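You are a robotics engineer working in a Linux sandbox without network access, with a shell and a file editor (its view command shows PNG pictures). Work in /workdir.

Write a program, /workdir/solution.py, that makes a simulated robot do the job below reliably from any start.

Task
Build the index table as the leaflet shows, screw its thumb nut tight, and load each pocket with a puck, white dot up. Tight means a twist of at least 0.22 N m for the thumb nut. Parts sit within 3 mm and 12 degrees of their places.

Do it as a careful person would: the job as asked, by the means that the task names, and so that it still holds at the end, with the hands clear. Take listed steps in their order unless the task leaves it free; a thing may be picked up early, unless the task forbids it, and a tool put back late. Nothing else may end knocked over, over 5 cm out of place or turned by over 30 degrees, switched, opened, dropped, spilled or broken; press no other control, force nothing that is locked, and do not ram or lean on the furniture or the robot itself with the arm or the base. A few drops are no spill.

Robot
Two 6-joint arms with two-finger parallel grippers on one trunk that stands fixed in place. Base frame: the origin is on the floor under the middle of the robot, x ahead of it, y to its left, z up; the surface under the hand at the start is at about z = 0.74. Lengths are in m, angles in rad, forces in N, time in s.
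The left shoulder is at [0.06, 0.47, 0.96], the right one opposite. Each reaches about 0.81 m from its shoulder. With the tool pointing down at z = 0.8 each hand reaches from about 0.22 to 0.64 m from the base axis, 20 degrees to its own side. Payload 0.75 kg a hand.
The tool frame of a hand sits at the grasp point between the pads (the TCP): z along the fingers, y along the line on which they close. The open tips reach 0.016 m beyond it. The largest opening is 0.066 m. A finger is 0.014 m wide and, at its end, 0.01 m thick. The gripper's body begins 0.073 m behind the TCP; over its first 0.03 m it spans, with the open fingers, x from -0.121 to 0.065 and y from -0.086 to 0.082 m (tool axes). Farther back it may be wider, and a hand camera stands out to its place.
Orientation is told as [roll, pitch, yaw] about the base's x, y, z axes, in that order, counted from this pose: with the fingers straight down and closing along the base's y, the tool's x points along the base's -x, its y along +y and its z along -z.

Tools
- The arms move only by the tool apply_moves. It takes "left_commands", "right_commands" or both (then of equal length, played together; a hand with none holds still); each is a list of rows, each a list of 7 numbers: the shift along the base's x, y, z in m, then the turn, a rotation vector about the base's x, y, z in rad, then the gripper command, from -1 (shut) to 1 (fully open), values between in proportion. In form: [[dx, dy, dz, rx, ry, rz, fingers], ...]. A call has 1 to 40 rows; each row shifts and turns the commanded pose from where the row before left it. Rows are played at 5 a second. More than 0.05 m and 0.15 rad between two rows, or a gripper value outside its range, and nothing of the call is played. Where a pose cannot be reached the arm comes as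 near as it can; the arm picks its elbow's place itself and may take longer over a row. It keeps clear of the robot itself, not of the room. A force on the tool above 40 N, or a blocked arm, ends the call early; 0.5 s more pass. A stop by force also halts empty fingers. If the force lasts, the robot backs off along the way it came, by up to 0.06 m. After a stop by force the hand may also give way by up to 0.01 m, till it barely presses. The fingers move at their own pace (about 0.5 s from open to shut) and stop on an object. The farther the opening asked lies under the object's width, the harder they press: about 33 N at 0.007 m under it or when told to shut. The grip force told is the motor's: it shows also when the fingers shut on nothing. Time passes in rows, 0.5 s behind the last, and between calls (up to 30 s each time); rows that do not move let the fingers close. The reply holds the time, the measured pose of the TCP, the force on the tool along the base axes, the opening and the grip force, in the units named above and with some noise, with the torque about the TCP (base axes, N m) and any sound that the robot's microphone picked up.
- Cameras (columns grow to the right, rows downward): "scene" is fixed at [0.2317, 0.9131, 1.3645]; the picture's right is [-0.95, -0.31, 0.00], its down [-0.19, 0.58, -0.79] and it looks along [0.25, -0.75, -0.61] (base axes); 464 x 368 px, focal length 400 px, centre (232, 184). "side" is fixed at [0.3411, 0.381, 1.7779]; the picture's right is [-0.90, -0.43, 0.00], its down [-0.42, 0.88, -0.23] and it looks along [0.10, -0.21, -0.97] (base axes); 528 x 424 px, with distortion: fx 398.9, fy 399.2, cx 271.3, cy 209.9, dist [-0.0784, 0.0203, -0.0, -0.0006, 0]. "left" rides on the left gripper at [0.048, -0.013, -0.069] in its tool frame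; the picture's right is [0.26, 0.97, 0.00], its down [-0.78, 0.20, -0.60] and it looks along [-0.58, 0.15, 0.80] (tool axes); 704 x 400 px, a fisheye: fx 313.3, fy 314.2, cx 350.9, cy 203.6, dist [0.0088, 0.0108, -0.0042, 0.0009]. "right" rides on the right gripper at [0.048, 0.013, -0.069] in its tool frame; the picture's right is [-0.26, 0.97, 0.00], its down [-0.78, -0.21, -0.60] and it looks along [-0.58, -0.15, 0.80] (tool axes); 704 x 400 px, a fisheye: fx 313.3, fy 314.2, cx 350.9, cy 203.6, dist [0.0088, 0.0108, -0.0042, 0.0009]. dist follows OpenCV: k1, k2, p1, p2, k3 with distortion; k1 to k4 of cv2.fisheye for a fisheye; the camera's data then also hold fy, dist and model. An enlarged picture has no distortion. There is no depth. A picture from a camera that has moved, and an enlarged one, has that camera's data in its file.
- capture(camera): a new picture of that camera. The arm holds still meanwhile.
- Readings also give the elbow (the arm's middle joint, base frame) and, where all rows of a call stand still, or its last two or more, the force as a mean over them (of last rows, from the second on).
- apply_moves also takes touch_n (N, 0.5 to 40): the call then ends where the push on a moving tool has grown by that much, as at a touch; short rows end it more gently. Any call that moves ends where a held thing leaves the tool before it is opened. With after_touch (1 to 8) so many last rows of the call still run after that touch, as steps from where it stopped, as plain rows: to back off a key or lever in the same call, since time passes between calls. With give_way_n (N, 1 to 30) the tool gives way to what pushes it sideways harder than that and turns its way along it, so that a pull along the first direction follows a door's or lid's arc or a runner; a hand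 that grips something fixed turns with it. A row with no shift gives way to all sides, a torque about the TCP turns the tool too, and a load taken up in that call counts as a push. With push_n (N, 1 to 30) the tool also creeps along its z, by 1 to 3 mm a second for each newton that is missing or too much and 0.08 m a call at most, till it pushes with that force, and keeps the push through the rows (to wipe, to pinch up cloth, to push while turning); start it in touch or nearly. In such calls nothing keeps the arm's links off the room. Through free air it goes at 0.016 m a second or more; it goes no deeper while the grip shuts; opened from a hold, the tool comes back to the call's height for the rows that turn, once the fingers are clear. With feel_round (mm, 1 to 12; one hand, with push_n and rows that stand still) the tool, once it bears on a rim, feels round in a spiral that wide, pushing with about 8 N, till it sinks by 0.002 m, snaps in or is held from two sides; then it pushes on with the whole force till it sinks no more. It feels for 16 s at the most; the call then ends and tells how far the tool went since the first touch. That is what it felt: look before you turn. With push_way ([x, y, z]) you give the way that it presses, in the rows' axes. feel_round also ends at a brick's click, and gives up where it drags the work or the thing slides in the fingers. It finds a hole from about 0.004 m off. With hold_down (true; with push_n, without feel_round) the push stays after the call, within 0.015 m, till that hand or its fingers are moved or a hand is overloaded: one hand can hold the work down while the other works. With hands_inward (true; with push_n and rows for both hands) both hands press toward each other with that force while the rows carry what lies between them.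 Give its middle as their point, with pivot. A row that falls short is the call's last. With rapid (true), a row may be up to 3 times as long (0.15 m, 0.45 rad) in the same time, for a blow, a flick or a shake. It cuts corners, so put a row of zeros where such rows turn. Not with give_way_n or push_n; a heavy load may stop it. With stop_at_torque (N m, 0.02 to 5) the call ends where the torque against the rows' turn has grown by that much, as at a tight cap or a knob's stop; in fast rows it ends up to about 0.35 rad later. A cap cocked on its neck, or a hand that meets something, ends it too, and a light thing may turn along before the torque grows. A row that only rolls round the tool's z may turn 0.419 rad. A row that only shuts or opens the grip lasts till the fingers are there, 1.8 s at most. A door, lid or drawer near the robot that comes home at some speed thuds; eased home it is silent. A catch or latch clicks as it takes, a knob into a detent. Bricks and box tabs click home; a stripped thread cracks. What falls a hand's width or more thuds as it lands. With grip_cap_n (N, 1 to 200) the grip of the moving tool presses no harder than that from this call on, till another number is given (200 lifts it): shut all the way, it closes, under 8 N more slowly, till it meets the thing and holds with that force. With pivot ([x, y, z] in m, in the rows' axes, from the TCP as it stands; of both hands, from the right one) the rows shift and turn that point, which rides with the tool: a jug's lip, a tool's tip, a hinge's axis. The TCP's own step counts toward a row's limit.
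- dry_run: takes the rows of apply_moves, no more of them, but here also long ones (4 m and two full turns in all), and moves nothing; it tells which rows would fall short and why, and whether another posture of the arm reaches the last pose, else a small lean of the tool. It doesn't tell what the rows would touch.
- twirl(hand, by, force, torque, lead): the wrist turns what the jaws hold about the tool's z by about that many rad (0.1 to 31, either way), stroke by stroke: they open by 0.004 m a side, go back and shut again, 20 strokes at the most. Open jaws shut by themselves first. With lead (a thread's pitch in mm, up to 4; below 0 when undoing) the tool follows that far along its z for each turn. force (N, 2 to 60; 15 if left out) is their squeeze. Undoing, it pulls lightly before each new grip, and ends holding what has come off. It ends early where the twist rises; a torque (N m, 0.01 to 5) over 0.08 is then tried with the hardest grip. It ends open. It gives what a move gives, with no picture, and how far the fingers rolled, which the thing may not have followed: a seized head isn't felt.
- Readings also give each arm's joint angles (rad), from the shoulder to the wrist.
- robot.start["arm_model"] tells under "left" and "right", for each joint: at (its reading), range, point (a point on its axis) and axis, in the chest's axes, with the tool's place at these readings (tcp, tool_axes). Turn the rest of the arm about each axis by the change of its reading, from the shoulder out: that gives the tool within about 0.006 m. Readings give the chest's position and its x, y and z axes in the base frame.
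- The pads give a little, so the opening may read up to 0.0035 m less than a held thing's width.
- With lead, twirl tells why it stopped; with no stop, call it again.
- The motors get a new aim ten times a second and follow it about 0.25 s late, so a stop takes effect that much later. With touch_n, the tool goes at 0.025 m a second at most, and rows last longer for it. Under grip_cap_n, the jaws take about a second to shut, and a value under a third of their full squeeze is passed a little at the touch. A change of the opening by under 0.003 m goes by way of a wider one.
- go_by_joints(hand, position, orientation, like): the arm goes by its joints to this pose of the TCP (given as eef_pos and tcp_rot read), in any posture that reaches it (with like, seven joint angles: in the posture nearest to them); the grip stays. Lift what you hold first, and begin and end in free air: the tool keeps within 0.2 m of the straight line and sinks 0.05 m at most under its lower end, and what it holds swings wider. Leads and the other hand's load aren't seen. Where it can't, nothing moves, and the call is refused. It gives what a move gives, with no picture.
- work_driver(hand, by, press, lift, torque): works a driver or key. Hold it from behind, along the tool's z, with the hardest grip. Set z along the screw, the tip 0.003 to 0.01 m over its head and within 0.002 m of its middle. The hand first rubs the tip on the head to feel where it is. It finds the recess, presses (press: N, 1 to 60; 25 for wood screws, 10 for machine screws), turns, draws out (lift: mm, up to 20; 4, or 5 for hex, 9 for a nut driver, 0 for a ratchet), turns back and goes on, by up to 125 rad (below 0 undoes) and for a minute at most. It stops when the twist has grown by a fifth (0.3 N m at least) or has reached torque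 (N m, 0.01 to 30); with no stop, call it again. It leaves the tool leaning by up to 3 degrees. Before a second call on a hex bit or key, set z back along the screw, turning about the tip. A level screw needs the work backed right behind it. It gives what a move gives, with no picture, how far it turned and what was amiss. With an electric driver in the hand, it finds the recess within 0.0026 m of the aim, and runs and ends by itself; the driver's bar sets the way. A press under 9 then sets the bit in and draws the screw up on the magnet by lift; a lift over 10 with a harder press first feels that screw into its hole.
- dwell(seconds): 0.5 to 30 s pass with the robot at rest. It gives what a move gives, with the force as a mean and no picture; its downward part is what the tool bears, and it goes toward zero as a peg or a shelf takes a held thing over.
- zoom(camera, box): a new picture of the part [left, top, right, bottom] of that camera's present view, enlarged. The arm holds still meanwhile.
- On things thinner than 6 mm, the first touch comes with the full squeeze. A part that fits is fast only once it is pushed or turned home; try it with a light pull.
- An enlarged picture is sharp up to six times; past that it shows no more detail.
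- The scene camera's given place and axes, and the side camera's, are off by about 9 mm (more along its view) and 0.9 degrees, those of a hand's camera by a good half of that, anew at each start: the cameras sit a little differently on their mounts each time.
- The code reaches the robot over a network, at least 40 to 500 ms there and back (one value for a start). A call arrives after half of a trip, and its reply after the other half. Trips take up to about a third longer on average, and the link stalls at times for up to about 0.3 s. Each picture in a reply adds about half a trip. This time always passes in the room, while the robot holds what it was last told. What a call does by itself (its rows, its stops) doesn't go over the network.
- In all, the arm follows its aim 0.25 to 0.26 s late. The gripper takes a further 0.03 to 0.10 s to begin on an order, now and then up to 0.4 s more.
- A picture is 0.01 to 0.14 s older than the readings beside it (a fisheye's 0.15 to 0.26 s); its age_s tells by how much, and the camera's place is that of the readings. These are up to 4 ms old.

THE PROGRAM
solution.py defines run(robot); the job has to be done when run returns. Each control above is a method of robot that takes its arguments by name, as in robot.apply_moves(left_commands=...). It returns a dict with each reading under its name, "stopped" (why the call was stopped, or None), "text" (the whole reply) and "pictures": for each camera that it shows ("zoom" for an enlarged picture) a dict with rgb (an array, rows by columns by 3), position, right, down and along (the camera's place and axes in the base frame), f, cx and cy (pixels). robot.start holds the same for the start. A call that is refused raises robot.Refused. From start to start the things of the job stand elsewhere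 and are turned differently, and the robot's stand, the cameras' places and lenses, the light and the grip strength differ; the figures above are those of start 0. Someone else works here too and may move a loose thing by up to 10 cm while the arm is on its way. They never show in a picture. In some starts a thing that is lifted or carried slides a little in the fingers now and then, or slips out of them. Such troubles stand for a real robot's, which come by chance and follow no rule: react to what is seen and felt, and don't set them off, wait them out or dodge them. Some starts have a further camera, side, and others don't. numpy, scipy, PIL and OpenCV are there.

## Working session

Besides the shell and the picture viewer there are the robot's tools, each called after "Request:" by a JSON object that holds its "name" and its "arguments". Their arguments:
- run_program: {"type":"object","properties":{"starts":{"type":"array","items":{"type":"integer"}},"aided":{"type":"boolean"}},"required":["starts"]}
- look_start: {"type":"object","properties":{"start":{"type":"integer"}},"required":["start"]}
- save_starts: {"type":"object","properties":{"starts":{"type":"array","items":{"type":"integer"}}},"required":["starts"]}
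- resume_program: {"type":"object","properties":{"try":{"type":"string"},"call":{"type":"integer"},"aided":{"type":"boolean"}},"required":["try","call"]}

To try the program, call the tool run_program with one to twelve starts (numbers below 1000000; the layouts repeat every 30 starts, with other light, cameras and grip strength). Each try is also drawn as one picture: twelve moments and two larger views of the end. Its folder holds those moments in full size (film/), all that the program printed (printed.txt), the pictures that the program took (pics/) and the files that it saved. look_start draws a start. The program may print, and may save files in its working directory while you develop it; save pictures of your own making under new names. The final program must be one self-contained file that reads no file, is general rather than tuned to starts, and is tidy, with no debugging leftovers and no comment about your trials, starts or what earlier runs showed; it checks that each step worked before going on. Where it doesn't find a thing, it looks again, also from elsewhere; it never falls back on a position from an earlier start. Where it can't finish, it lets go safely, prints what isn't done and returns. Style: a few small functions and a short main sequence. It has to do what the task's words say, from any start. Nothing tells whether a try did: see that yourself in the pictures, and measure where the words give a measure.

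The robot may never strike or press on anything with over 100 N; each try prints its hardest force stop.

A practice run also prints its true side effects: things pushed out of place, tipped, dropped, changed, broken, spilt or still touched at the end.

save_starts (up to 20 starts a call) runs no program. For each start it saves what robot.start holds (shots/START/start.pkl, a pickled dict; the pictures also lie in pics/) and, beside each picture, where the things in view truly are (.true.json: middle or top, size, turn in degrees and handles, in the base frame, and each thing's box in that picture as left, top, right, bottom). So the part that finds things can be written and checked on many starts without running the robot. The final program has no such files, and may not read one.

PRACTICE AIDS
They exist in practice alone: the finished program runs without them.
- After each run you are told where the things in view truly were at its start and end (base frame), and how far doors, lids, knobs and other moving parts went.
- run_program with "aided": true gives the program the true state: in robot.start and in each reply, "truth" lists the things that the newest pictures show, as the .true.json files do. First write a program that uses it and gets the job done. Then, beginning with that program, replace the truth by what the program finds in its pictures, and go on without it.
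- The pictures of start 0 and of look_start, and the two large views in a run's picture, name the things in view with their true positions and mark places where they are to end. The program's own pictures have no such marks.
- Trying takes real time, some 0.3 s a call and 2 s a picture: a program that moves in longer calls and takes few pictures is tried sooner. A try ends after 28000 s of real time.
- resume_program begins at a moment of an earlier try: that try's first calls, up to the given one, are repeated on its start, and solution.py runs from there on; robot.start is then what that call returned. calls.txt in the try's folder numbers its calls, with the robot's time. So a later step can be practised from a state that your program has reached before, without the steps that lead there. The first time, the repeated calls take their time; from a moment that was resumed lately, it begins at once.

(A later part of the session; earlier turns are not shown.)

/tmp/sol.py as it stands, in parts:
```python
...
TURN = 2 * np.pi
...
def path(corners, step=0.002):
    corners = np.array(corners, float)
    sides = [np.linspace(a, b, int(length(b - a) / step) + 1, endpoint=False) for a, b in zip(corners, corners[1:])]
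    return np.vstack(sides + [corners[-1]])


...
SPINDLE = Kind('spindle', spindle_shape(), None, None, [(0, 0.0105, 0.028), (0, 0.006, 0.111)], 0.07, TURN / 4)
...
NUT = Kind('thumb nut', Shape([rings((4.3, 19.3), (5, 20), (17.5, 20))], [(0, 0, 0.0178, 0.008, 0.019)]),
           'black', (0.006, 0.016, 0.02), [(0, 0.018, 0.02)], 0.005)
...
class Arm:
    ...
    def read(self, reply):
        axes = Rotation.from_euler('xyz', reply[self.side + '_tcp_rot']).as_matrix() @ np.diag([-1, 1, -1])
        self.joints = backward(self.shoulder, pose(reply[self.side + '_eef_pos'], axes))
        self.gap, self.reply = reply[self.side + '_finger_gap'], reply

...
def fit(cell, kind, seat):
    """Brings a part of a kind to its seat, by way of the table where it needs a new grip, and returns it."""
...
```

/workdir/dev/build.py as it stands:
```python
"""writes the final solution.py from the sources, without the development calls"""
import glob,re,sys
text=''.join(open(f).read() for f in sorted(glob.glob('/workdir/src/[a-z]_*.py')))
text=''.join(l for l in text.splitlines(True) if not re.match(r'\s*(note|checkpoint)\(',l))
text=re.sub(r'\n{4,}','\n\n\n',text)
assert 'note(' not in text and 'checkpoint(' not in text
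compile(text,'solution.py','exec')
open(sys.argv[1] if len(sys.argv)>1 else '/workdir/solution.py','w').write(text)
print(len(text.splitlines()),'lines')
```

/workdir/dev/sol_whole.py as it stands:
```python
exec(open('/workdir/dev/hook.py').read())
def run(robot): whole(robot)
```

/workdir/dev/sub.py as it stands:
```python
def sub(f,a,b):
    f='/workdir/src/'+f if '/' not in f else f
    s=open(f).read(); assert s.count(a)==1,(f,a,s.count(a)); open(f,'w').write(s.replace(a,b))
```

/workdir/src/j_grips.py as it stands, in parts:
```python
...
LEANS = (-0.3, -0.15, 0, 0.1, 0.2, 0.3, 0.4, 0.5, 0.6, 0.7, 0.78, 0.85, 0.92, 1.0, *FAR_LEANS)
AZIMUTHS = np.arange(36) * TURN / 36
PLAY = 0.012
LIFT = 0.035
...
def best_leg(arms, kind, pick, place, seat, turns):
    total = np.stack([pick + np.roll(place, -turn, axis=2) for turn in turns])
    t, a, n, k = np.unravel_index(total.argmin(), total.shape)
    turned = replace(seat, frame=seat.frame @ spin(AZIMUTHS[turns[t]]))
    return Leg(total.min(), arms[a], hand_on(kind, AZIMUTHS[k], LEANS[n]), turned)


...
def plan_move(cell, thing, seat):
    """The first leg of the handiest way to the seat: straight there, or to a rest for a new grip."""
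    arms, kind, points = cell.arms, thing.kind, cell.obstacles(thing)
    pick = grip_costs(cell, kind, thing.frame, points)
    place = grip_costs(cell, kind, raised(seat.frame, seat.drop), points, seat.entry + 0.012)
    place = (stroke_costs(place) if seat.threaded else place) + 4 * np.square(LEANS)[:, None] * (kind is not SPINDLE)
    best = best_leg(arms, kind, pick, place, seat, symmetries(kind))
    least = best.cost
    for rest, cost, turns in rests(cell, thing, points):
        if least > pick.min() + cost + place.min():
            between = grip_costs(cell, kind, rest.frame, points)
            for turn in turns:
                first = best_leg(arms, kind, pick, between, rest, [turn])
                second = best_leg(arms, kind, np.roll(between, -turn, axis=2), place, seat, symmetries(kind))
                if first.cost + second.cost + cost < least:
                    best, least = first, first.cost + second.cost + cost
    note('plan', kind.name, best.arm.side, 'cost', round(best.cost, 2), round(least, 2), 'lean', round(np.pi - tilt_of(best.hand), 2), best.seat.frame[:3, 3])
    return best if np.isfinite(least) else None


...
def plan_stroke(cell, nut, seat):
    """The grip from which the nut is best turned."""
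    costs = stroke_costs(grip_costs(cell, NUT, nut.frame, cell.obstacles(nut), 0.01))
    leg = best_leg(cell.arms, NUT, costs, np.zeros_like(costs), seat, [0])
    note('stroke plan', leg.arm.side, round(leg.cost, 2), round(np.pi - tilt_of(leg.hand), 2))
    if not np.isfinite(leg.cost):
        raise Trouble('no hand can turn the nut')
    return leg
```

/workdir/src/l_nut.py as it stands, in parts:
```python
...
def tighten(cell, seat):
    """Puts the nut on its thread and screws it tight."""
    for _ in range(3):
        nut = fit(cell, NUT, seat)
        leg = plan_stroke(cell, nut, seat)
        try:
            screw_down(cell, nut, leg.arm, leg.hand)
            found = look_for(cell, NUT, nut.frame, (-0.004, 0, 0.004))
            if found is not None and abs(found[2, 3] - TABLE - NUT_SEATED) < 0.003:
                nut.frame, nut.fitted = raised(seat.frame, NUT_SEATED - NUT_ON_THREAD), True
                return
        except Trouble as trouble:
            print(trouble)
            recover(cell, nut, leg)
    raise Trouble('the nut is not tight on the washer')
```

```bash
cd /workdir; cat src/h_cell.py src/i_survey.py
```

```text
# ---------------------------------------------------------------- the work cell

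def column(x, y, radius, top, bottom=0.0):
    """Points on the top and side of an upright cylinder."""
    levels = [(r, top) for r in np.arange(radius, 0, -0.008)] + [(radius, z) for z in np.arange(top, bottom, -0.008)[1:]]
    return np.vstack([np.insert(arc(r, (x, y), count=int(r / 0.0008) + 4)[1:], 2, z, 1) for r, z in levels])


def block(x0, x1, y0, y1, top, step=0.007):
    grid = np.meshgrid(np.arange(x0, x1 + step / 2, step), np.arange(y0, y1 + step / 2, step), [top])
    sides = [box(x0, x1, y0, y1, z, step=step)[:, :3] for z in np.arange(top, 0, -step)]
    return np.vstack([np.stack(grid, -1).reshape(-1, 3), *sides])


def sheet(corner, across, along, step=0.015):
    shares = np.meshgrid(*[np.linspace(0, 1, int(length(side) / step) + 2) for side in (across, along)])
    return np.add(corner, np.stack(shares, -1).reshape(-1, 2) @ [across, along])


MOTOR_BULK = np.vstack([block(0.029, 0.072, -0.022, 0.022, 0.04), column(0.05, 0, 0.005, 0.065, 0.04),
                        apply(pose((0.056, 0.022, 0.026), rotation([-TURN / 4, 0, 0])), column(0, 0, 0.0125, 0.056))])
BASE_BULK = np.vstack([block(-0.075, 0.105, -0.07, 0.085, 0.013), column(0, 0, 0.024, 0.037), MOTOR_BULK])
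LEADS = (0.056, 0.09, 0)
PEGS = [(0, 0, 0.027), (-0.0675, 0, 0.022), (-0.135, 0, 0.022)]
BOARD_BULK = np.vstack([block(-0.167, 0.032, -0.035, 0.035, 0.007), *[column(x, y, 0.014, top) for x, y, top in PEGS]])
# Room that is left to the leaflet behind the base and to the binders on its left.
BACKDROP = np.vstack([sheet((-0.25, 0.185, 0), (0.5, 0, 0), (0, 0.16, 0.28)), sheet((-0.49, 0.03, 0), (0, 0.4, 0), (0, 0, 0.33))])


def outside(*excesses):
    """How far points lie outside a box, given how far they lie beyond each pair of its faces."""
    return functools.reduce(np.maximum, excesses)


def hand_clearance(tool, gap, points):
    """How far the hand stays from the table and from points; the fingers pass over what is lower than their tips."""
    tips = apply(tool, [(a, b * gap / 2, 0.0151) for a in (-0.002, 0.008) for b in (-1, 1)])[:, 2].min()
    lowest = apply(tool, HAND_CORNERS)[:, 2].min() - TABLE
    x, y, z = local = tool[:3, :3].T @ points.T - (tool[:3, 3] @ tool[:3, :3])[:, None]
    near = (x > -0.15) & (x < 0.1) & (abs(y) < 0.115)
    behind = local.compress(near & (z < -0.035), 1)
    body = np.maximum(HAND_BOXES[..., :1] - behind, behind - HAND_BOXES[..., 1:]).max(1)
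    x, y, z = local.compress(near & (points[:, 2] > tips - 0.0005), 1)
    back, y = 0.0151 - z, abs(y) - gap / 2
    finger = outside(-0.003 - 0.36 * back - x, x - 0.009 - 0.22 * back, -y, y - 0.004 - 0.38 * back, abs(back - 0.045) - 0.045)
    return min(body.min(initial=0.03), finger.min(initial=1) + 0.004, lowest, 1 if tips > TABLE - 0.001 else -1) - 0.004


def part_clearance(kind, frame, points):
    x, y, z = apply(inverse(frame), points).T
    return min(outside(np.hypot(x - a, y) - radius, abs(z - height / 2) - height / 2).min(initial=frame[2, 3] - TABLE)
               for a, radius, height in kind.bulk)


def sight_clearance(eye, point, points):
    """How far the line of sight to a point stays from the points that are higher."""
    offsets = points[points[:, 2] > point[2]] - point
    return np.sqrt(abs((offsets ** 2).sum(1) - (offsets @ unit(eye - point)) ** 2).min(initial=1))


def bulk_of(kind, frame):
    """Points on a part and on the room under it."""
    under = TABLE - frame[2, 3] if tilt_of(frame) < 0.1 and kind is not PUCK else 0
    return apply(frame, np.vstack([column(x, 0, radius, height, under) for x, radius, height in kind.bulk]))


class Cell:
    """The two arms and what is known of the things on the table. The hold is the held thing's frame in the hand."""

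    def __init__(self, robot):
        self.arms = [Arm(robot, 'left'), Arm(robot, 'right')]
        self.base, self.board, self.things = None, None, []
        self.working, self.held, self.hold = None, None, None
        self.mishaps = []

    def all(self, kind, fitted=None):
        return [thing for thing in self.things if thing.kind is kind and fitted in (None, thing.fitted)]

    def obstacles(self, *without):
        fixtures = ((self.base, BASE_BULK), (self.base, BACKDROP), (self.board, BOARD_BULK))
        return np.vstack([np.zeros((0, 3)), *[apply(frame, bulk) for frame, bulk in fixtures if frame is not None],
                          *[bulk_of(thing.kind, thing.frame) for thing in self.things if thing not in without]])

    def use(self, arm):
        """Parks the other arm, so that this one has the table to itself."""
        if self.working is not arm:
            self.park(self.arms[arm is self.arms[0]])
            self.working = arm

    def park(self, arm):
        self.go(arm, pose((0.27, 0.52 * arm.sign, 1.07), facing(0, 0)))

    def room(self, arm, tool, points):
        """How far the hand and what it holds stay from points."""
        load = part_clearance(self.held.kind, tool @ self.hold, points) if self.held else 1
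        return min(hand_clearance(tool, arm.gap, points), load)

    def way_to(self, arm, goal):
        """Corners of a clear way: up, across and down."""
        start, points = arm.tool(), self.obstacles(self.held)
        floor = max(start[2, 3], goal[2, 3], TABLE + (0.1 if self.board is not None else 0.17))
        best, most = None, 0
        for height in (0, *np.arange(floor, floor + 0.17, 0.02)):
            ends = [arm.lifted(tool, height) for tool in (start, goal)]
            tools = arm.line(*ends, pace=0.015)
            if (height or min(start[2, 3], goal[2, 3]) > TABLE + 0.17) and all(arm.reaches(tool, 0.6) for tool in tools):
                room = min(self.room(arm, tool, points) for tool in tools)
                if room > most + 0.001:
                    best, most = [*ends, goal], room
                if room > 0.02:
                    break
        return best

    def go(self, arm, goal, optional=False):
        corners = self.way_to(arm, goal)
        if corners is None and not optional:
            raise Trouble(f'no clear way for the {arm.side} arm')
        if corners:
            arm.move(*corners)
        return corners is not None

    def look_from(self, arm, tool):
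        """Takes an empty hand to a viewpoint and opens it, if there is room."""
        if tool is None or hand_clearance(tool, OPEN, self.obstacles()) < 0.01:
            return False
        self.use(arm)
        if not self.go(arm, tool, optional=True):
            return False
        if arm.opening < OPEN:
            arm.grip(OPEN)
        return True

    def look_at(self, point, distance, turn=0.0):
        """Points the better placed hand at a point and returns its arm, or None if there is no room."""
        arm = min(self.arms, key=lambda a: length(a.shoulder - point) - 0.08 * (a is self.working))
        for farther in (0, 0.04, 0.08, 0.15):
            if self.look_from(arm, arm.view_pose(point, distance + farther, turn=turn)):
                return arm
        return None


# ---------------------------------------------------------------- surveying

# Colour, radius and least strength of the spots by which the kinds are found.
SPOTS = [('red', 0.08, 0.4, [DISC]), ('green', 0.026, 0.25, [CRANK]), ('yellow', 0.026, 0.15, [CROSS]),
         ('blue', 0.017, 0.15, [WASHER]), ('red', 0.015, 0.08, [BEARING]), ('black', 0.018, 0.2, [PUCK, NUT, SLEEVE])]
SURE_MATCH, FAIR_MATCH = 0.72, 0.55


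def missing(cell):
    return [kind for kind in KINDS if len(cell.all(kind)) < kind.count]


def wanted(cell, kinds, point):
    """Whether a spot may be a missing thing, rather than the leaflet, the housing, a peg or a known thing like it."""
    x, y, _ = apply(inverse(cell.base), point)
    if abs(x) < 0.26 and y > 0.205 or WASHER in kinds and np.hypot(x, y) < 0.035 and point[2] < TABLE + 0.05:
        return False
    if BOARD in kinds or SPINDLE in kinds:
        return SPINDLE in missing(cell)
    if cell.board is not None and length((apply(cell.board, PEGS) - point)[:, :2]).min() < 0.018:
        return False
    known = any(thing.kind in kinds and length(thing.frame[:2, 3] - point[:2]) < thing.kind.radius + 0.008
                for thing in cell.things)
    return not known and bool(set(kinds) & set(missing(cell)))


def inspect(cell, arm, kinds, point, least):
    """Enlarges a spot and adds the part that is there; returns how well it matches."""
    if BOARD in kinds:
        return inspect_board(cell, arm, point, least)
    if SPINDLE in kinds:
        return inspect_spindle(cell, arm, point, least)
    view = arm.zoom(point, max(kind.radius for kind in kinds) + 0.022)
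    kind, frame, match = identify(view, kinds, point)
    if 0.2 < match < SURE_MATCH:
        tilted, tilted_match = fit_tilted(view, kind, frame)
        if tilted_match > match + 0.1:
            frame, match = tilted, tilted_match - 0.05
    note('inspect', kind.name, round(match, 2), frame[:3, 3], round(tilt_of(frame), 2))
    if match > least and wanted(cell, [kind], frame[:3, 3]):
        cell.things.append(Thing(kind, frame))
    return match


def inspect_board(cell, arm, point, least):
    """Measures the peg board whose middle is near a point, and adds the spindle in its socket."""
    view = arm.zoom(point + 0.02 * UP, 0.17)
    guesses = [upright(*point[:2], TABLE, yaw) @ pose((0.0675, 0, 0)) for yaw in np.arange(0, TURN, 0.06)]
    frame, match = fit_part(view, BOARD, guesses, 0.025, [0.02, 0.02, 0.001, 0.003, 0.003, 0.1])
    note('board', round(match, 2), frame[:3, 3], yaw_of(frame))
    if match > (least - 0.1 if cell.board is None else 0.62):
        cell.board = upright(*frame[:2, 3], TABLE, yaw_of(frame))
        cell.things.append(Thing(SPINDLE, raised(cell.board, SOCKET_FLOOR)))
    return match


def inspect_spindle(cell, arm, point, least):
    """Adds the spindle if it lies or stands near a point."""
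    frame, match = fit_spindle(arm.zoom(point, 0.085), point)
    note('spindle', round(match, 2), apply(frame, SPINDLE.height / 2 * UP), round(tilt_of(frame), 2))
    if match > min(least, 0.65):
        cell.things.append(Thing(SPINDLE, at_rest(frame)))
    return match


def spots_in(cell, view, bounds):
    """For the missing kinds, (kinds, spots) on the table and on the fitted disc; spots behind known things count less."""
    plans, points, eye = [Plan(view, bounds, SPOT_HEIGHT)], cell.obstacles(), view.camera()[:3, 3]
    for disc in cell.all(DISC, True):
        x, y, z = disc.frame[:3, 3]
        plans.append(Plan(view, (x - 0.12, x + 0.12, y - 0.12, y + 0.12), z - TABLE + 0.008 + SPOT_HEIGHT))

    def ranked(spots):
        spots = [(strength * (1 if sight_clearance(eye, point, points) > 0.006 else 0.3), point) for strength, point in spots]
        return sorted(spots, key=lambda spot: -spot[0])

    if SPINDLE in missing(cell) and cell.board is not None:
        yield [SPINDLE], ranked(plans[0].rods())
    if SPINDLE in missing(cell):
        yield [BOARD], plans[0].boards()[:2]
    for colour, radius, least, kinds in SPOTS:
        if set(kinds) & set(missing(cell)):
            yield kinds, ranked([spot for plan in plans for spot in plan.spots(colour, radius, least)])


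def scan(cell, arm, bounds, doubts):
    """Takes a picture and inspects its spots; those that stay in doubt are listed as (match, kinds, point)."""
    for kinds, spots in spots_in(cell, arm.capture(), bounds):
        failures = 0
        for strength, point in spots:
            tried = sum(others == kinds and length(point - place) < 0.015 for _, others, place in doubts)
            if wanted(cell, kinds, point):
                fresh = tried < 2 and failures < (1 if BOARD in kinds else 3)
                match = inspect(cell, arm, kinds, point, SURE_MATCH) if fresh else 0.3 * strength
                failures += fresh and match < SURE_MATCH
                doubts.append((match, kinds, point))


def lookouts(cell, area, turn):
    """A few (arm, tool pose) pairs from which the points of an area are seen."""
    options, unseen, points = [], np.ones(len(area), bool), cell.obstacles()
    for arm in cell.arms:
        view = View(arm, arm.lens)
        clear = cv2.erode(view.beside_fingers(OPEN), np.ones((45, 45)), borderValue=0)
        for reach, bearing, sway in itertools.product((0.3, 0.4, 0.5, 0.58), np.arange(-1.2, 0.9, 0.2), (-0.6, 0, 0.6)):
            point = np.r_[arm.shoulder[:2], TABLE] + apply(spin(bearing * arm.sign), (reach, 0, 0))
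            tool = arm.view_pose(point, 0.27, turn=turn + sway) if point[0] > 0.25 else None
            if tool is not None and hand_clearance(tool, OPEN, points) > 0.02:
                camera = tool @ arm.mount
                seen = view.sample(clear, view.project(apply(inverse(camera), area))[None])[0] > 0
                options.append((arm, tool, seen & (unit(camera[:3, 3] - area)[:, 2] > 0.7)))
    chosen = []
    while True:
        arm, tool, seen = max(options, key=lambda option: (option[2] & unseen).sum())
        if (seen & unseen).sum() < 3:
            return sorted(chosen, key=lambda lookout: lookout[0] is not cell.working)
        chosen.append((arm, tool))
        unseen &= ~seen


def table_points(cell, step):
    """Points on the part of the table where things stand."""
    return sheet((*(cell.base[:2, 3] - (0.23, 0.54)), TABLE), (0.46, 0, 0), (0, 1.0, 0), step)


def survey(cell, near=None, turn=0.0):
    """Looks for the missing parts, round a point or all over the table; then looks closely at doubtful spots."""
    area, doubts, visited = table_points(cell, 0.025), [], []
    bounds = (area[0, 0] - 0.1, area[-1, 0] + 0.05, area[0, 1] - 0.1, area[-1, 1] + 0.1)
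    if near is not None:
        area = area[np.argsort(length(area[:, :2] - near[:2]))[:100]]
    for arm, tool in lookouts(cell, area, turn):
        if missing(cell) and cell.look_from(arm, tool):
            scan(cell, arm, bounds, doubts)
    for _, kinds, point in sorted(doubts, key=lambda doubt: -doubt[0]):
        if wanted(cell, kinds, point) and len(visited) < 8 and all(length(point - other) > 0.015 for other in visited):
            arm = cell.look_at(point, 0.2 if {BOARD, SPINDLE} & set(kinds) else 0.12, turn)
            if arm:
                visited.append(point)
                inspect(cell, arm, kinds, point, FAIR_MATCH)


def search(cell):
    """Surveys the table, from other viewpoints each time, while something is missing."""
    for turn in (0, 0.3, -0.3):
        if missing(cell):
            survey(cell, turn=turn)
```

```bash
cd /workdir; cat > /tmp/ed.py <<'E'
import sys; sys.path.insert(0,'/workdir/dev')
from sub import sub
sub('l_nut.py','''    for _ in range(3):
        nut = fit(cell, NUT, seat)
        leg = plan_stroke(cell, nut, seat)
''','''    mishaps = []
    for _ in range(3):
        nut = fit(cell, NUT, seat)
        cell.mishaps = mishaps
        leg = plan_stroke(cell, nut, seat)
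''')
sub('j_grips.py','''    leg = best_leg(cell.arms, NUT, costs, np.zeros_like(costs), seat, [0])
''','''    leg = best_leg(cell.arms, NUT, costs + LEAN_COSTS, np.zeros_like(costs), seat, [0])
''')
sub('j_grips.py','''+ 4 * np.square(LEANS)[:, None] * (kind is not SPINDLE)''','''+ LEAN_COSTS * (kind is not SPINDLE)''')
sub('j_grips.py','''AZIMUTHS = np.arange(36) * TURN / 36
''','''LEAN_COSTS = 4 * np.square(LEANS)[:, None]    # a leaning hand seats and turns things less surely
AZIMUTHS = np.arange(36) * TURN / 36
''')
E
python3 /tmp/ed.py; python3 dev/build.py /tmp/sol.py; python3 -m pyflakes /tmp/sol.py 2>&1 | head; python3 -m pycodestyle --max-line-length=130 /tmp/sol.py 2>&1 | head -30; awk 'length>125{print FILENAME": "FNR": "length}' /tmp/sol.py | wc -l; cat dev/hook.py; cat dev/events.py
```

```text
1974 lines
python3.13: No module named pyflakes
python3.13: No module named pycodestyle
8
"""development wrapper: logs calls and views, keeps checkpoints"""
import glob, pickle, sys, time, os, io, contextlib, traceback
def note(*a): print('[%d]'%CALLS[0],*a,flush=True)
for f in sorted(glob.glob('/workdir/src/[a-z]_*.py')): exec(compile(open(f).read(),f,'exec'))
np.set_printoptions(precision=1,suppress=True,linewidth=170,formatter={'float':lambda v:('%.4f'%v if 0<abs(v)<1 and FINE[0] else '%.1f'%v)})
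FINE=[True]
def _fmt(a):
    if isinstance(a,np.ndarray) and a.dtype.kind=='f' and a.ndim==1:
        return '['+' '.join(('%.1f' if len(a)==6 else '%.4f')%v for v in a)+']'
    if isinstance(a,list) and a and isinstance(a[0],float): return '['+' '.join('%.2f'%v for v in a)+']'
    return a
def note(*a): print('[%d]'%CALLS[0],*map(_fmt,a),flush=True)
LOG=[]; REPLIES=[]; CALLS=[0]; CKPT={}; CELL_=[None]; T0=time.time()
class Spy:
    def __init__(s,robot): s.r=robot; s.start=robot.start; s.Refused=robot.Refused; s.time=0
    def __getattr__(s,name):
        f=getattr(s.r,name)
        def call(**k):
            if time.time()-T0>LIMIT[0]: raise RuntimeError('dev time limit')
            r=f(**k); CALLS[0]+=1; s.time=r.get('time_s',s.time); s.last=r
            if r.get('stopped') or 'sound' in r or any(w in r.get('text','') for w in ('thud','click','crack')): note('!!',r.get('stopped'),r.get('sound'),[l for l in r.get('text','').split('\n') if any(w in l for w in ('thud','click','crack','sound'))])
            if 'left_finger_gap' in r: REPLIES.append((CALLS[0],name,{a:b for a,b in r.items() if a not in('pictures','text','truth')},{a:b for a,b in k.items()}))
            if 'truth' in r: s.truth=r['truth']
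            return r
        return call
_picture=Arm.picture
def picture(self,take,**o):
    n=CALLS[0]; v=_picture(self,take,**o)
    RETAKES[0]+=CALLS[0]-n-1
    v.call=CALLS[0]; c=CELL_[0]
    LOG.append(dict(call=CALLS[0],side=self.side,gap=self.gap,offsets=self.offsets.copy(),mount=self.mount.copy(),who=[sys._getframe(k).f_code.co_name for k in (2,3,4)],tag=TAG[0],lens={k:x for k,x in v.lens.items() if k!='rgb'},png=cv2.imencode('.jpg',v.rgb,[cv2.IMWRITE_JPEG_QUALITY,97])[1],
        held=c and c.held and c.held.kind.name,hold=c and c.hold,things=c and [(t.kind.name,t.frame,t.fitted) for t in c.things]))
    return v
LIMIT=[7000]; TAG=['']; RETAKES=[0]
Arm.picture=picture
def state(cell):
    return dict(calls=CALLS[0],base=cell.base,board=cell.board,things=[(t.kind.name,t.frame,t.fitted) for t in cell.things],
        working=cell.working and cell.arms.index(cell.working),held=cell.held and cell.things.index(cell.held),hold=cell.hold,
        arms=[{k:v for k,v in a.__dict__.items() if k not in('robot','reply')} for a in cell.arms],cal=[(a.offsets,a.mount) for a in cell.arms])
def checkpoint(cell,name):
    CKPT[CALLS[0]]=pickle.loads(pickle.dumps(state(cell))); note('== checkpoint',name,'real %.0f s'%(time.time()-T0),'cpu %.0f s'%time.process_time(),'sim %.0f s'%cell.arms[0].robot.time)
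def restore(robot,run,call):
    s=pickle.load(open(sorted(glob.glob(f'/workdir/runs/{run}*'))[-1]+'/ckpt.pkl','rb'))[call]
    cell=Cell.__new__(Cell); KN={k.name:k for k in KINDS}; cell.arms=[]
    for d in s['arms']:
        a=Arm.__new__(Arm); a.__dict__.update(d); a.robot=robot; cell.arms.append(a)
    cell.base,cell.board,cell.hold=s['base'],s['board'],s['hold']; cell.things=[Thing(KN[n],f,x) for n,f,x in s['things']]
    cell.working=None if s['working'] is None else cell.arms[s['working']]; cell.held=None if s['held'] is None else cell.things[s['held']]
    cell.mishaps=[]; CALLS[0]=call; return cell
def session(robot,body,resume=None):
    robot=Spy(robot); cell=restore(robot,*resume) if resume else Cell(robot); CELL_[0]=cell
    with open('notes.txt','w') as f, contextlib.redirect_stdout(f):
        try: body(cell)
        except Exception: print(traceback.format_exc())
        finally:
            checkpoint(cell,'end'); pickle.dump((LOG,state(cell)),open('log.pkl','wb')); pickle.dump(REPLIES,open('replies.pkl','wb')); pickle.dump(CKPT,open('ckpt.pkl','wb'))
def whole(robot,resume=None,first=0,last=None):
    """the whole job, or from a checkpoint on (first = number of steps done)"""
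    def body(cell):
        global calibrate,search,make_room
        steps=[k for k in KINDS for _ in range(k.count)][max(first,0):last]
        if resume:
            calibrate=lambda c:None; real=search
            def search(c):
                global search; search=real
            if first>=0: make_room=lambda *a:None
        try: build(cell,steps)
        except Trouble as t: print('NOT DONE',t,[k.name for k in steps])
        clear_hands(cell); print('FINISHED',not steps)
    session(robot,body,resume)
import sys,glob,re
for d in sorted(sum([glob.glob(f'/workdir/runs/{r}*') for r in sys.argv[1:]],[])):
    try: L=open(d+'/notes.txt').read().split('\n')
    except: continue
    out=[];n=0
    for l in L:
        if '] pick ' in l: n+=1
        m=re.match(r'\[(\d+)\] held ([a-z ]+) \[(.*?)\] \[(.*?)\] gap (.*)',l)
        if m:
            v=list(map(float,m[4].split()))
            if abs(v[2])>2 or abs(v[4])>60 or abs(v[0])>3.5: out.append(f'#{n}@{m[1]} {m[2].split()[-1]} x{v[0]} z{v[2]} t{v[4]}')
        elif l and not l.startswith('[') and not l.startswith(' ') and 'FINISHED' not in l: out.append(f'#{n} <{l[:75]}>')
    o=[]
    for x in out:
        if not o or o[-1]!=x: o.append(x)
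    print(d.split('/')[-1],n,'picks;',' | '.join(o[:14]),L[-3][:20])
```

```bash
cd /workdir; ls runs | tail -30; ls runs/033_start65; grep -n "stroke" runs/033_start*/notes.txt | cut -c1-220 | tail -70
```

```text
026_start0
027_start10
027_start11
027_start12
027_start13
027_start14
027_start15
027_start16
027_start17
027_start18
027_start19
027_start35
027_start8
028_start11
029_start11
030_start14
031_start19
032_start35
033_start31
033_start32
033_start33
033_start34
033_start36
033_start37
033_start38
033_start39
033_start41
033_start44
033_start49
033_start65
calls.txt
ckpt.pkl
film
film.png
log.pkl
notes.txt
pics
printed.txt
replies.pkl
solution.py
runs/033_start34/notes.txt:181:[464] stroke 4.1 [0.17 0.25 0.37 0.39 0.45 0.42 0.47 0.42 0.36 0.43 0.49 0.53] 0.0339 [1.2 0.7 0.3 17.2 -0.4 23.6]
runs/033_start36/notes.txt:187:[392] stroke plan left 0.31 0.0
runs/033_start36/notes.txt:190:[412] stroke 5.71 [0.00 0.04 0.11 0.14 0.06 0.08 0.07 0.11 0.10 0.14 0.08] 0.0347 [-1.0 -0.4 -1.1 -0.1 4.1 2.9]
runs/033_start36/notes.txt:191:[428] stroke 5.71 [0.14 0.08 0.09 0.07 0.12 0.09 0.11 0.13 0.12 0.12 0.15 0.17] 0.0341 [-0.1 -0.2 -1.1 -1.7 3.2 16.9]
runs/033_start36/notes.txt:192:[447] stroke 5.71 [0.15 0.17 0.10 0.13 0.06 0.07 0.09 0.11 0.12 0.11 0.10 0.16] 0.0339 [-0.4 -0.1 -1.2 -1.1 4.3 4.0]
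runs/033_start36/notes.txt:193:[463] stroke 5.71 [0.10 0.16 0.16 0.12 0.12 0.07 0.07 0.06 0.12 0.09 0.12 0.12] 0.034 [-0.0 0.0 -0.9 -1.7 2.3 8.9]
runs/033_start36/notes.txt:194:[479] stroke 5.71 [0.12 0.12 0.12 0.13 0.11 0.09 0.08 0.05 0.05 0.09 0.08 0.11] 0.0343 [0.2 -0.3 -1.4 -1.4 4.2 15.9]
runs/033_start36/notes.txt:195:[494] stroke 3.69 [0.08 0.11 0.13 0.15 0.21 0.25 0.23 0.40 0.43 0.46 0.48 0.52] 0.0347 [1.2 -0.7 -0.5 -9.6 -4.7 30.7]
runs/033_start37/notes.txt:166:[381] stroke plan left 0.31 0.0
runs/033_start37/notes.txt:169:[405] stroke 5.71 [0.00 0.11 0.12 0.15 0.14 0.14 0.12 0.10 0.10 0.12 0.10] 0.0342 [0.4 0.4 -1.0 -0.8 -1.3 7.5]
runs/033_start37/notes.txt:170:[422] stroke 5.71 [0.12 0.10 0.11 0.08 0.11 0.11 0.07 0.13 0.12 0.10 0.11 0.12] 0.0339 [0.4 0.7 -1.0 0.7 -0.2 1.5]
runs/033_start37/notes.txt:171:[438] stroke 5.71 [0.11 0.12 0.12 0.10 0.08 0.08 0.12 0.12 0.11 0.08 0.09 0.14] 0.0342 [0.1 0.8 -1.2 -2.9 -3.4 11.6]
runs/033_start37/notes.txt:172:[455] stroke 5.71 [0.09 0.14 0.08 0.08 0.07 0.12 0.10 0.10 0.07 0.09 0.08 0.10] 0.0343 [0.5 1.1 -1.1 -2.4 2.4 1.5]
runs/033_start37/notes.txt:173:[472] stroke 5.71 [0.08 0.10 0.09 0.07 0.10 0.13 0.09 0.16 0.11 0.11 0.10 0.15] 0.0348 [-0.1 0.5 -1.3 1.0 -2.2 8.6]
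runs/033_start37/notes.txt:174:[487] stroke 5.71 [0.10 0.15 0.11 0.11 0.15 0.09 0.10 0.10 0.10 0.10 0.12 0.10] 0.0347 [-0.5 0.7 -1.1 -3.0 -1.4 8.7]
runs/033_start37/notes.txt:175:[500] stroke 2.86 [0.10 0.10 0.12 0.10 0.17 0.15 0.30 0.32 0.44 0.37 0.49 0.50] 0.0339 [1.2 2.1 -0.5 4.3 -3.2 27.9]
runs/033_start38/notes.txt:175:[425] stroke plan left 0.31 0.0
runs/033_start38/notes.txt:178:[446] stroke 5.61 [0.00 0.11 0.14 0.09 0.11 0.13 0.06 0.10 0.11 0.11 0.08] 0.0345 [0.5 -1.1 -1.0 -5.4 -5.8 3.8]
runs/033_start38/notes.txt:179:[462] stroke 5.61 [0.11 0.08 0.13 0.11 0.08 0.12 0.09 0.10 0.09 0.07 0.11 0.11] 0.035 [-0.8 -0.2 -1.1 -4.9 -4.0 9.7]
runs/033_start38/notes.txt:180:[480] stroke 5.61 [0.11 0.11 0.10 0.10 0.12 0.10 0.12 0.13 0.09 0.09 0.06 0.08] 0.034 [-0.4 -0.0 -1.3 -2.1 -2.9 7.8]
runs/033_start38/notes.txt:181:[499] stroke 5.61 [0.06 0.08 0.10 0.07 0.14 0.11 0.13 0.11 0.11 0.10 0.12 0.10] 0.0342 [-0.2 -0.8 -1.3 -3.8 -4.3 3.8]
runs/033_start38/notes.txt:182:[515] stroke 5.61 [0.12 0.10 0.09 0.14 0.10 0.11 0.09 0.10 0.11 0.09 0.07 0.04] 0.0347 [-0.8 0.4 -1.0 -0.0 -0.4 5.9]
runs/033_start38/notes.txt:183:[538] stroke 4.76 [0.14 0.17 0.20 0.23 0.37 0.45 0.45 0.47 0.50 0.48 0.56 0.56] 0.0338 [2.1 1.1 -1.0 -5.0 -13.8 24.6]
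runs/033_start39/notes.txt:147:[341] stroke plan left 0.31 0.0
runs/033_start39/notes.txt:150:[360] stroke 5.71 [0.00 0.09 0.09 0.09 0.07 0.09 0.10 0.10 0.11 0.11 0.01] 0.0344 [-0.5 0.4 -1.3 -0.8 0.4 -0.5]
runs/033_start39/notes.txt:151:[376] stroke 5.71 [0.11 0.01 0.09 0.12 0.09 0.08 0.11 0.13 0.14 0.13 0.11 0.09] 0.0339 [-0.9 -0.2 -1.0 -1.3 2.8 5.3]
runs/033_start39/notes.txt:152:[393] stroke 5.71 [0.11 0.09 0.12 0.12 0.08 0.08 0.10 0.09 0.06 0.12 0.13 0.11] 0.0339 [-0.6 0.2 -0.9 -0.6 1.5 2.4]
runs/033_start39/notes.txt:153:[409] stroke 5.71 [0.13 0.11 0.09 0.09 0.09 0.11 0.13 0.08 0.13 0.11 0.09 0.04] 0.0341 [-0.4 -0.5 -1.2 3.9 -0.4 11.6]
runs/033_start39/notes.txt:154:[426] stroke 5.71 [0.09 0.04 0.12 0.08 0.08 0.12 0.09 0.16 0.12 0.09 0.17 0.08] 0.0345 [-0.7 0.4 -0.7 5.6 2.1 4.4]
runs/033_start39/notes.txt:155:[444] stroke 3.81 [0.08 0.10 0.09 0.13 0.24 0.29 0.37 0.44 0.43 0.46 0.53 0.56] 0.0346 [-0.2 1.8 -0.3 4.5 6.6 25.0]
runs/033_start41/notes.txt:193:[472] stroke plan left 0.36 0.0
runs/033_start41/notes.txt:196:[493] stroke 5.21 [0.00 0.09 0.05 0.14 0.13 0.19 0.19 0.11 0.16 0.10] 0.0347 [1.2 1.5 -0.7 14.6 -4.0 3.4]
runs/033_start41/notes.txt:197:[508] stroke 5.21 [0.11 0.16 0.10 0.10 0.15 0.09 0.16 0.20 0.15 0.17 0.14 0.16] 0.0346 [0.7 0.0 -0.8 11.5 -5.2 12.6]
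runs/033_start41/notes.txt:198:[523] stroke 5.21 [0.17 0.14 0.16 0.09 0.10 0.15 0.14 0.17 0.24 0.12 0.12 0.14] 0.0347 [0.9 0.8 -0.2 12.5 -5.3 3.7]
runs/033_start41/notes.txt:199:[537] stroke 5.21 [0.12 0.12 0.14 0.15 0.13 0.14 0.15 0.21 0.15 0.16 0.11 0.15] 0.0349 [1.1 1.5 -0.5 14.7 -4.0 8.5]
runs/033_start41/notes.txt:200:[552] stroke 5.21 [0.16 0.11 0.15 0.08 0.10 0.08 0.17 0.17 0.20 0.17 0.14 0.13] 0.0348 [2.0 -0.3 -0.6 9.4 -7.3 11.9]
runs/033_start41/notes.txt:201:[567] stroke 5.21 [0.17 0.14 0.13 0.12 0.10 0.15 0.13 0.16 0.13 0.16 0.21 0.22] 0.0342 [0.5 0.0 -0.8 12.7 -4.5 17.1]
runs/033_start41/notes.txt:202:[579] stroke 1.53 [0.13 0.16 0.13 0.16 0.21 0.22 0.22 0.40 0.40 0.48 0.53 0.55] 0.034 [0.6 2.0 0.1 -3.3 10.5 20.0]
runs/033_start44/notes.txt:191:[476] stroke plan left 0.31 0.0
runs/033_start44/notes.txt:194:[497] stroke 5.71 [0.00 0.11 0.09 0.15 0.08 0.09 0.08 0.13 0.11 0.13 0.13] 0.0346 [0.4 0.6 -0.9 4.4 1.1 5.5]
runs/033_start44/notes.txt:195:[515] stroke 5.71 [0.13 0.13 0.08 0.13 0.15 0.11 0.14 0.13 0.11 0.15 0.13 0.16] 0.0348 [0.8 0.1 -1.2 -4.6 -4.5 7.8]
runs/033_start44/notes.txt:196:[531] stroke 5.71 [0.13 0.16 0.10 0.15 0.11 0.14 0.19 0.17 0.14 0.14 0.10 0.10] 0.0346 [0.1 0.2 -1.3 2.4 1.8 9.6]
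runs/033_start44/notes.txt:197:[549] stroke 5.71 [0.10 0.10 0.14 0.14 0.11 0.12 0.15 0.15 0.09 0.12 0.14 0.13] 0.0348 [0.2 0.1 -1.1 2.1 0.9 12.6]
runs/033_start44/notes.txt:198:[565] stroke 5.71 [0.14 0.13 0.10 0.16 0.17 0.16 0.10 0.15 0.13 0.12 0.10 0.14] 0.0347 [0.3 0.8 -1.0 -0.2 -3.8 6.7]
runs/033_start44/notes.txt:199:[582] stroke 3.57 [0.10 0.14 0.15 0.20 0.22 0.25 0.31 0.39 0.42 0.45 0.50 0.53] 0.0341 [0.8 1.4 -0.8 2.6 0.5 31.2]
runs/033_start49/notes.txt:181:[418] stroke plan left 0.48 0.0
runs/033_start49/notes.txt:184:[439] stroke 5.71 [0.00 0.13 0.16 0.09 0.17 0.13 0.10 0.12 0.14 0.14 0.13] 0.0348 [0.4 1.2 0.1 7.7 -3.3 8.8]
runs/033_start49/notes.txt:185:[459] stroke 5.71 [0.14 0.13 0.17 0.15 0.16 0.13 0.15 0.15 0.13 0.15 0.15 0.09] 0.0342 [0.3 1.0 -0.3 7.2 -4.2 8.6]
runs/033_start49/notes.txt:186:[475] stroke 5.71 [0.15 0.09 0.10 0.14 0.13 0.16 0.17 0.12 0.12 0.15 0.16 0.12] 0.0339 [0.4 0.6 -1.2 2.7 -2.1 9.0]
runs/033_start49/notes.txt:187:[493] stroke 5.71 [0.16 0.12 0.13 0.13 0.14 0.12 0.14 0.15 0.12 0.12 0.12 0.10] 0.0343 [0.5 1.0 -0.7 5.3 -3.5 5.6]
runs/033_start49/notes.txt:188:[511] stroke 5.71 [0.12 0.10 0.10 0.08 0.13 0.14 0.10 0.13 0.17 0.12 0.15 0.15] 0.0342 [0.4 -0.0 -1.4 -1.5 -7.6 16.3]
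runs/033_start49/notes.txt:189:[530] stroke 5.71 [0.15 0.15 0.13 0.16 0.12 0.14 0.11 0.16 0.11 0.19 0.23 0.30] 0.0345 [1.1 -0.2 -0.8 1.0 -10.8 16.5]
runs/033_start49/notes.txt:190:[543] stroke 1.41 [0.16 0.11 0.19 0.23 0.30 0.34 0.37 0.43 0.38 0.40 0.53 0.51] 0.0337 [1.2 1.2 -0.2 2.8 5.6 26.4]
runs/033_start65/notes.txt:353:[708] stroke plan left 2.59 0.78
runs/033_start65/notes.txt:356:[725] stroke 2.31 [0.00 0.12 0.28 0.41 0.45 0.37 0.46 0.34 0.38] 0.0337 [-1.6 -0.2 -0.3 0.1 -20.7 3.2]
runs/033_start65/notes.txt:357:[736] stroke 2.31 [0.41 0.45 0.37 0.46 0.34 0.38 0.14 0.08 0.19 0.37 0.29 0.29] 0.0346 [-0.9 0.2 0.0 1.4 -19.4 11.9]
runs/033_start65/notes.txt:358:[746] stroke 2.31 [0.14 0.08 0.19 0.37 0.29 0.29 0.03 0.11 0.35 0.33 0.25 0.32] 0.0343 [-0.4 0.7 -0.5 2.0 -21.4 8.2]
runs/033_start65/notes.txt:359:[756] stroke 2.31 [0.29 0.03 0.11 0.35 0.33 0.25 0.32 0.14 0.10 0.17 0.27 0.19] 0.0344 [-1.3 -0.2 -0.2 10.6 -25.1 0.9]
runs/033_start65/notes.txt:360:[765] stroke 2.31 [0.25 0.32 0.14 0.10 0.17 0.27 0.19 0.17 0.14 0.33 0.34 0.22] 0.0347 [-1.4 -0.2 -0.2 3.8 -22.4 6.3]
runs/033_start65/notes.txt:361:[774] stroke 2.31 [0.27 0.19 0.17 0.14 0.33 0.34 0.22 0.14 0.13 0.26 0.24 0.18] 0.0338 [-1.3 0.6 -0.2 4.7 -24.7 10.7]
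runs/033_start65/notes.txt:362:[784] stroke 2.31 [0.34 0.22 0.14 0.13 0.26 0.24 0.18 0.07 0.20 0.27 0.23 0.43] 0.0344 [-1.4 -0.4 -0.1 2.7 -22.4 7.3]
runs/033_start65/notes.txt:363:[794] stroke 2.31 [0.18 0.07 0.20 0.27 0.23 0.43 0.09 0.18 0.22 0.28 0.26 0.15] 0.0343 [-1.3 -0.2 -0.2 3.1 -23.7 7.7]
runs/033_start65/notes.txt:364:[803] stroke 2.31 [0.43 0.09 0.18 0.22 0.28 0.26 0.15 0.11 0.17 0.39 0.24 0.23] 0.0342 [-2.2 -0.2 0.0 -0.6 -26.2 4.9]
runs/033_start65/notes.txt:365:[812] stroke 2.31 [0.26 0.15 0.11 0.17 0.39 0.24 0.23 0.16 0.12 0.22 0.35 0.32] 0.0351 [-1.5 -0.4 0.2 1.2 -22.3 9.9]
runs/033_start65/notes.txt:366:[821] stroke 2.31 [0.24 0.23 0.16 0.12 0.22 0.35 0.32 0.10 0.10 0.23 0.28 0.22] 0.0342 [-1.0 0.4 -0.0 1.9 -26.9 -0.5]
runs/033_start65/notes.txt:367:[830] stroke 2.31 [0.35 0.32 0.10 0.10 0.23 0.28 0.22 0.12 0.10 0.36 0.24 0.39] 0.0345 [-2.4 -0.3 0.1 -1.4 -25.6 2.1]
runs/033_start65/notes.txt:368:[843] stroke 2.31 [0.36 0.24 0.39 0.21 0.18 0.27 0.54 0.45 0.37 0.41 0.34 0.18] 0.0345 [-1.0 0.6 0.0 -3.3 -23.4 1.6]
runs/033_start65/notes.txt:369:[853] stroke 2.31 [0.54 0.45 0.37 0.41 0.34 0.18 0.12 0.20 0.26 0.45 0.29 0.20] 0.034 [-2.4 -0.1 -0.2 -3.3 -22.6 2.8]
runs/033_start65/notes.txt:370:[864] stroke 2.31 [0.20 0.26 0.45 0.29 0.20 0.17 0.25 0.36 0.35 0.52 0.32 0.30] 0.0348 [-1.2 0.7 -0.3 -0.7 -22.6 5.4]
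runs/033_start65/notes.txt:371:[872] stroke 1.64 [0.20 0.17 0.25 0.36 0.35 0.52 0.32 0.30 0.13 0.10 0.72 0.79] 0.0339 [0.8 -0.1 0.1 1.0 -15.9 10.0]
```

```bash
cd /workdir; cat > dev/lint.py <<'E'
import ast,sys,collections,re
src=open(sys.argv[1]).read(); tree=ast.parse(src)
loads=collections.Counter(n.id for n in ast.walk(tree) if isinstance(n,ast.Name) and isinstance(n.ctx,ast.Load))
attrs=collections.Counter(n.attr for n in ast.walk(tree) if isinstance(n,ast.Attribute) and isinstance(n.ctx,ast.Load))
for n in tree.body:
    names=[]
    if isinstance(n,(ast.FunctionDef,ast.ClassDef)): names=[n.name]
    elif isinstance(n,ast.Assign): names=[x.id for t in n.targets for x in ast.walk(t) if isinstance(x,ast.Name)]
    elif isinstance(n,(ast.Import,ast.ImportFrom)): names=[a.asname or a.name for a in n.names]
    for x in names:
        if not loads[x] and x!='run': print('unused global',x)
    if isinstance(n,ast.ClassDef):
        for m in n.body:
            if isinstance(m,ast.FunctionDef) and not m.name.startswith('__') and not attrs[m.name]: print('unused method',n.name,m.name)
for f in ast.walk(tree):
    if isinstance(f,ast.FunctionDef):
        st={n.id for n in ast.walk(f) if isinstance(n,ast.Name) and isinstance(n.ctx,ast.Store)}|{a.arg for a in f.args.args}
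        ld={n.id for n in ast.walk(f) if isinstance(n,ast.Name) and isinstance(n.ctx,ast.Load)}|{n.target.id for n in ast.walk(f) if isinstance(n,ast.AugAssign) and isinstance(n.target,ast.Name)}
        for x in st-ld-{'_','self'}: print('unused local',f.name,x)
        if f.end_lineno-f.lineno>26: print('long',f.name,f.end_lineno-f.lineno)
for n in ast.walk(tree):
    if isinstance(n,ast.Attribute) and isinstance(n.ctx,ast.Store) and not attrs[n.attr]: print('unused attr',n.attr)
L=src.split('\n')
for i,l in enumerate(L):
    if len(l)>120: print(i+1,len(l),l.strip()[:60])
    if re.match(r'(def|class|@|# ---)',l) and not L[i-1].startswith('@') and (L[i-1] or L[i-2]) and not (l.startswith(('def','class','@')) and L[i-2].startswith('# ---')): print('blank lines',i+1,l[:50])
E
python3 dev/lint.py /tmp/sol.py
```

```text
unused local calibrate misfits
long calibrate 34
397 122 hole = np.vstack([arc(0.0052, start=0.9, end=TURN - 0.9, cou
459 127 WASHER = Kind('clamp washer', turned_shape(0.017, 0.0075, (5
467 125 BOARD = Kind('peg board', Shape([box(-0.167, 0.032, -0.035, 
469 121 [(0, 0, 0.0136, 0.007, 0.027)], [(0, 0, 0.006, 0.027, 0.1)])
blank lines 501 # ------------------------------------------------
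595 124 """Moves through joint angles, pressing down with a force. I
620 127 self.play([self.aim + np.sin(t / 4) * np.array([0, 0, 0, 0.0
658 127 step[movers] += np.linalg.lstsq(slopes[:, movers] * weights[
760 125 return cv2.filter2D(image.astype(np.float32), -1, (mask / ma
779 123 return (within / (known + 0.01) - 1.7 * outside / (known_out
791 125 return self.peaks(self.blobs(colour, distance < radius, abs(
810 122 sides = [mean_over(edges, (abs(along) < 0.045) & (abs(across
879 123 guesses = [upright(*foot[:2], TABLE + z, yaw) for z in (0, S
blank lines 883 # ------------------------------------------------
933 124 seen = [inverse(view.camera()) @ place if is_base else inver
990 125 frame, _, information = refine([(view, np.eye(4))], MARKS, g
999 121 levels = [(r, top) for r in np.arange(radius, 0, -0.008)] + 
1021 130 BACKDROP = np.vstack([sheet((-0.25, 0.185, 0), (0.5, 0, 0), 
1039 127 finger = outside(-0.003 - 0.36 * back - x, x - 0.009 - 0.22 
1100 121 if (height or min(start[2, 3], goal[2, 3]) > TABLE + 0.17) a
1199 122 """For the missing kinds, (kinds, spots) on the table and on
1206 126 spots = [(strength * (1 if sight_clearance(eye, point, point
1322 122 tool = facing(azimuth, lean) @ pose(-GRIP_POINT * [kind is n
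1333 124 """The cost of holding a part, whose top is given, from a to
1347 128 + 2 * max(1 - room / 0.012, 0) ** 2 + (room < 0) * (5 - 500 
1407 134 *[(Seat(frame), 2 * RELAY_COST, symmetries(SPINDLE)) for fra
1437 125 return cheapest(best_leg(cell.arms, kind, pick, grip_costs(c
1447 124 effort = awkwardness(cell, arm, kind, raised(frame, 0.002) @
1580 124 and min(hand_clearance(tool, arm.gap, points) + 0.002, part_
1918 122 (DISC, 0, 0.083, TURN / 8, [0.128, 0.1085]), (WASHER, 0, 0.1
1923 122 return {kind: Seat(base @ upright(x, 0, z, yaw), tuple(np.su
```

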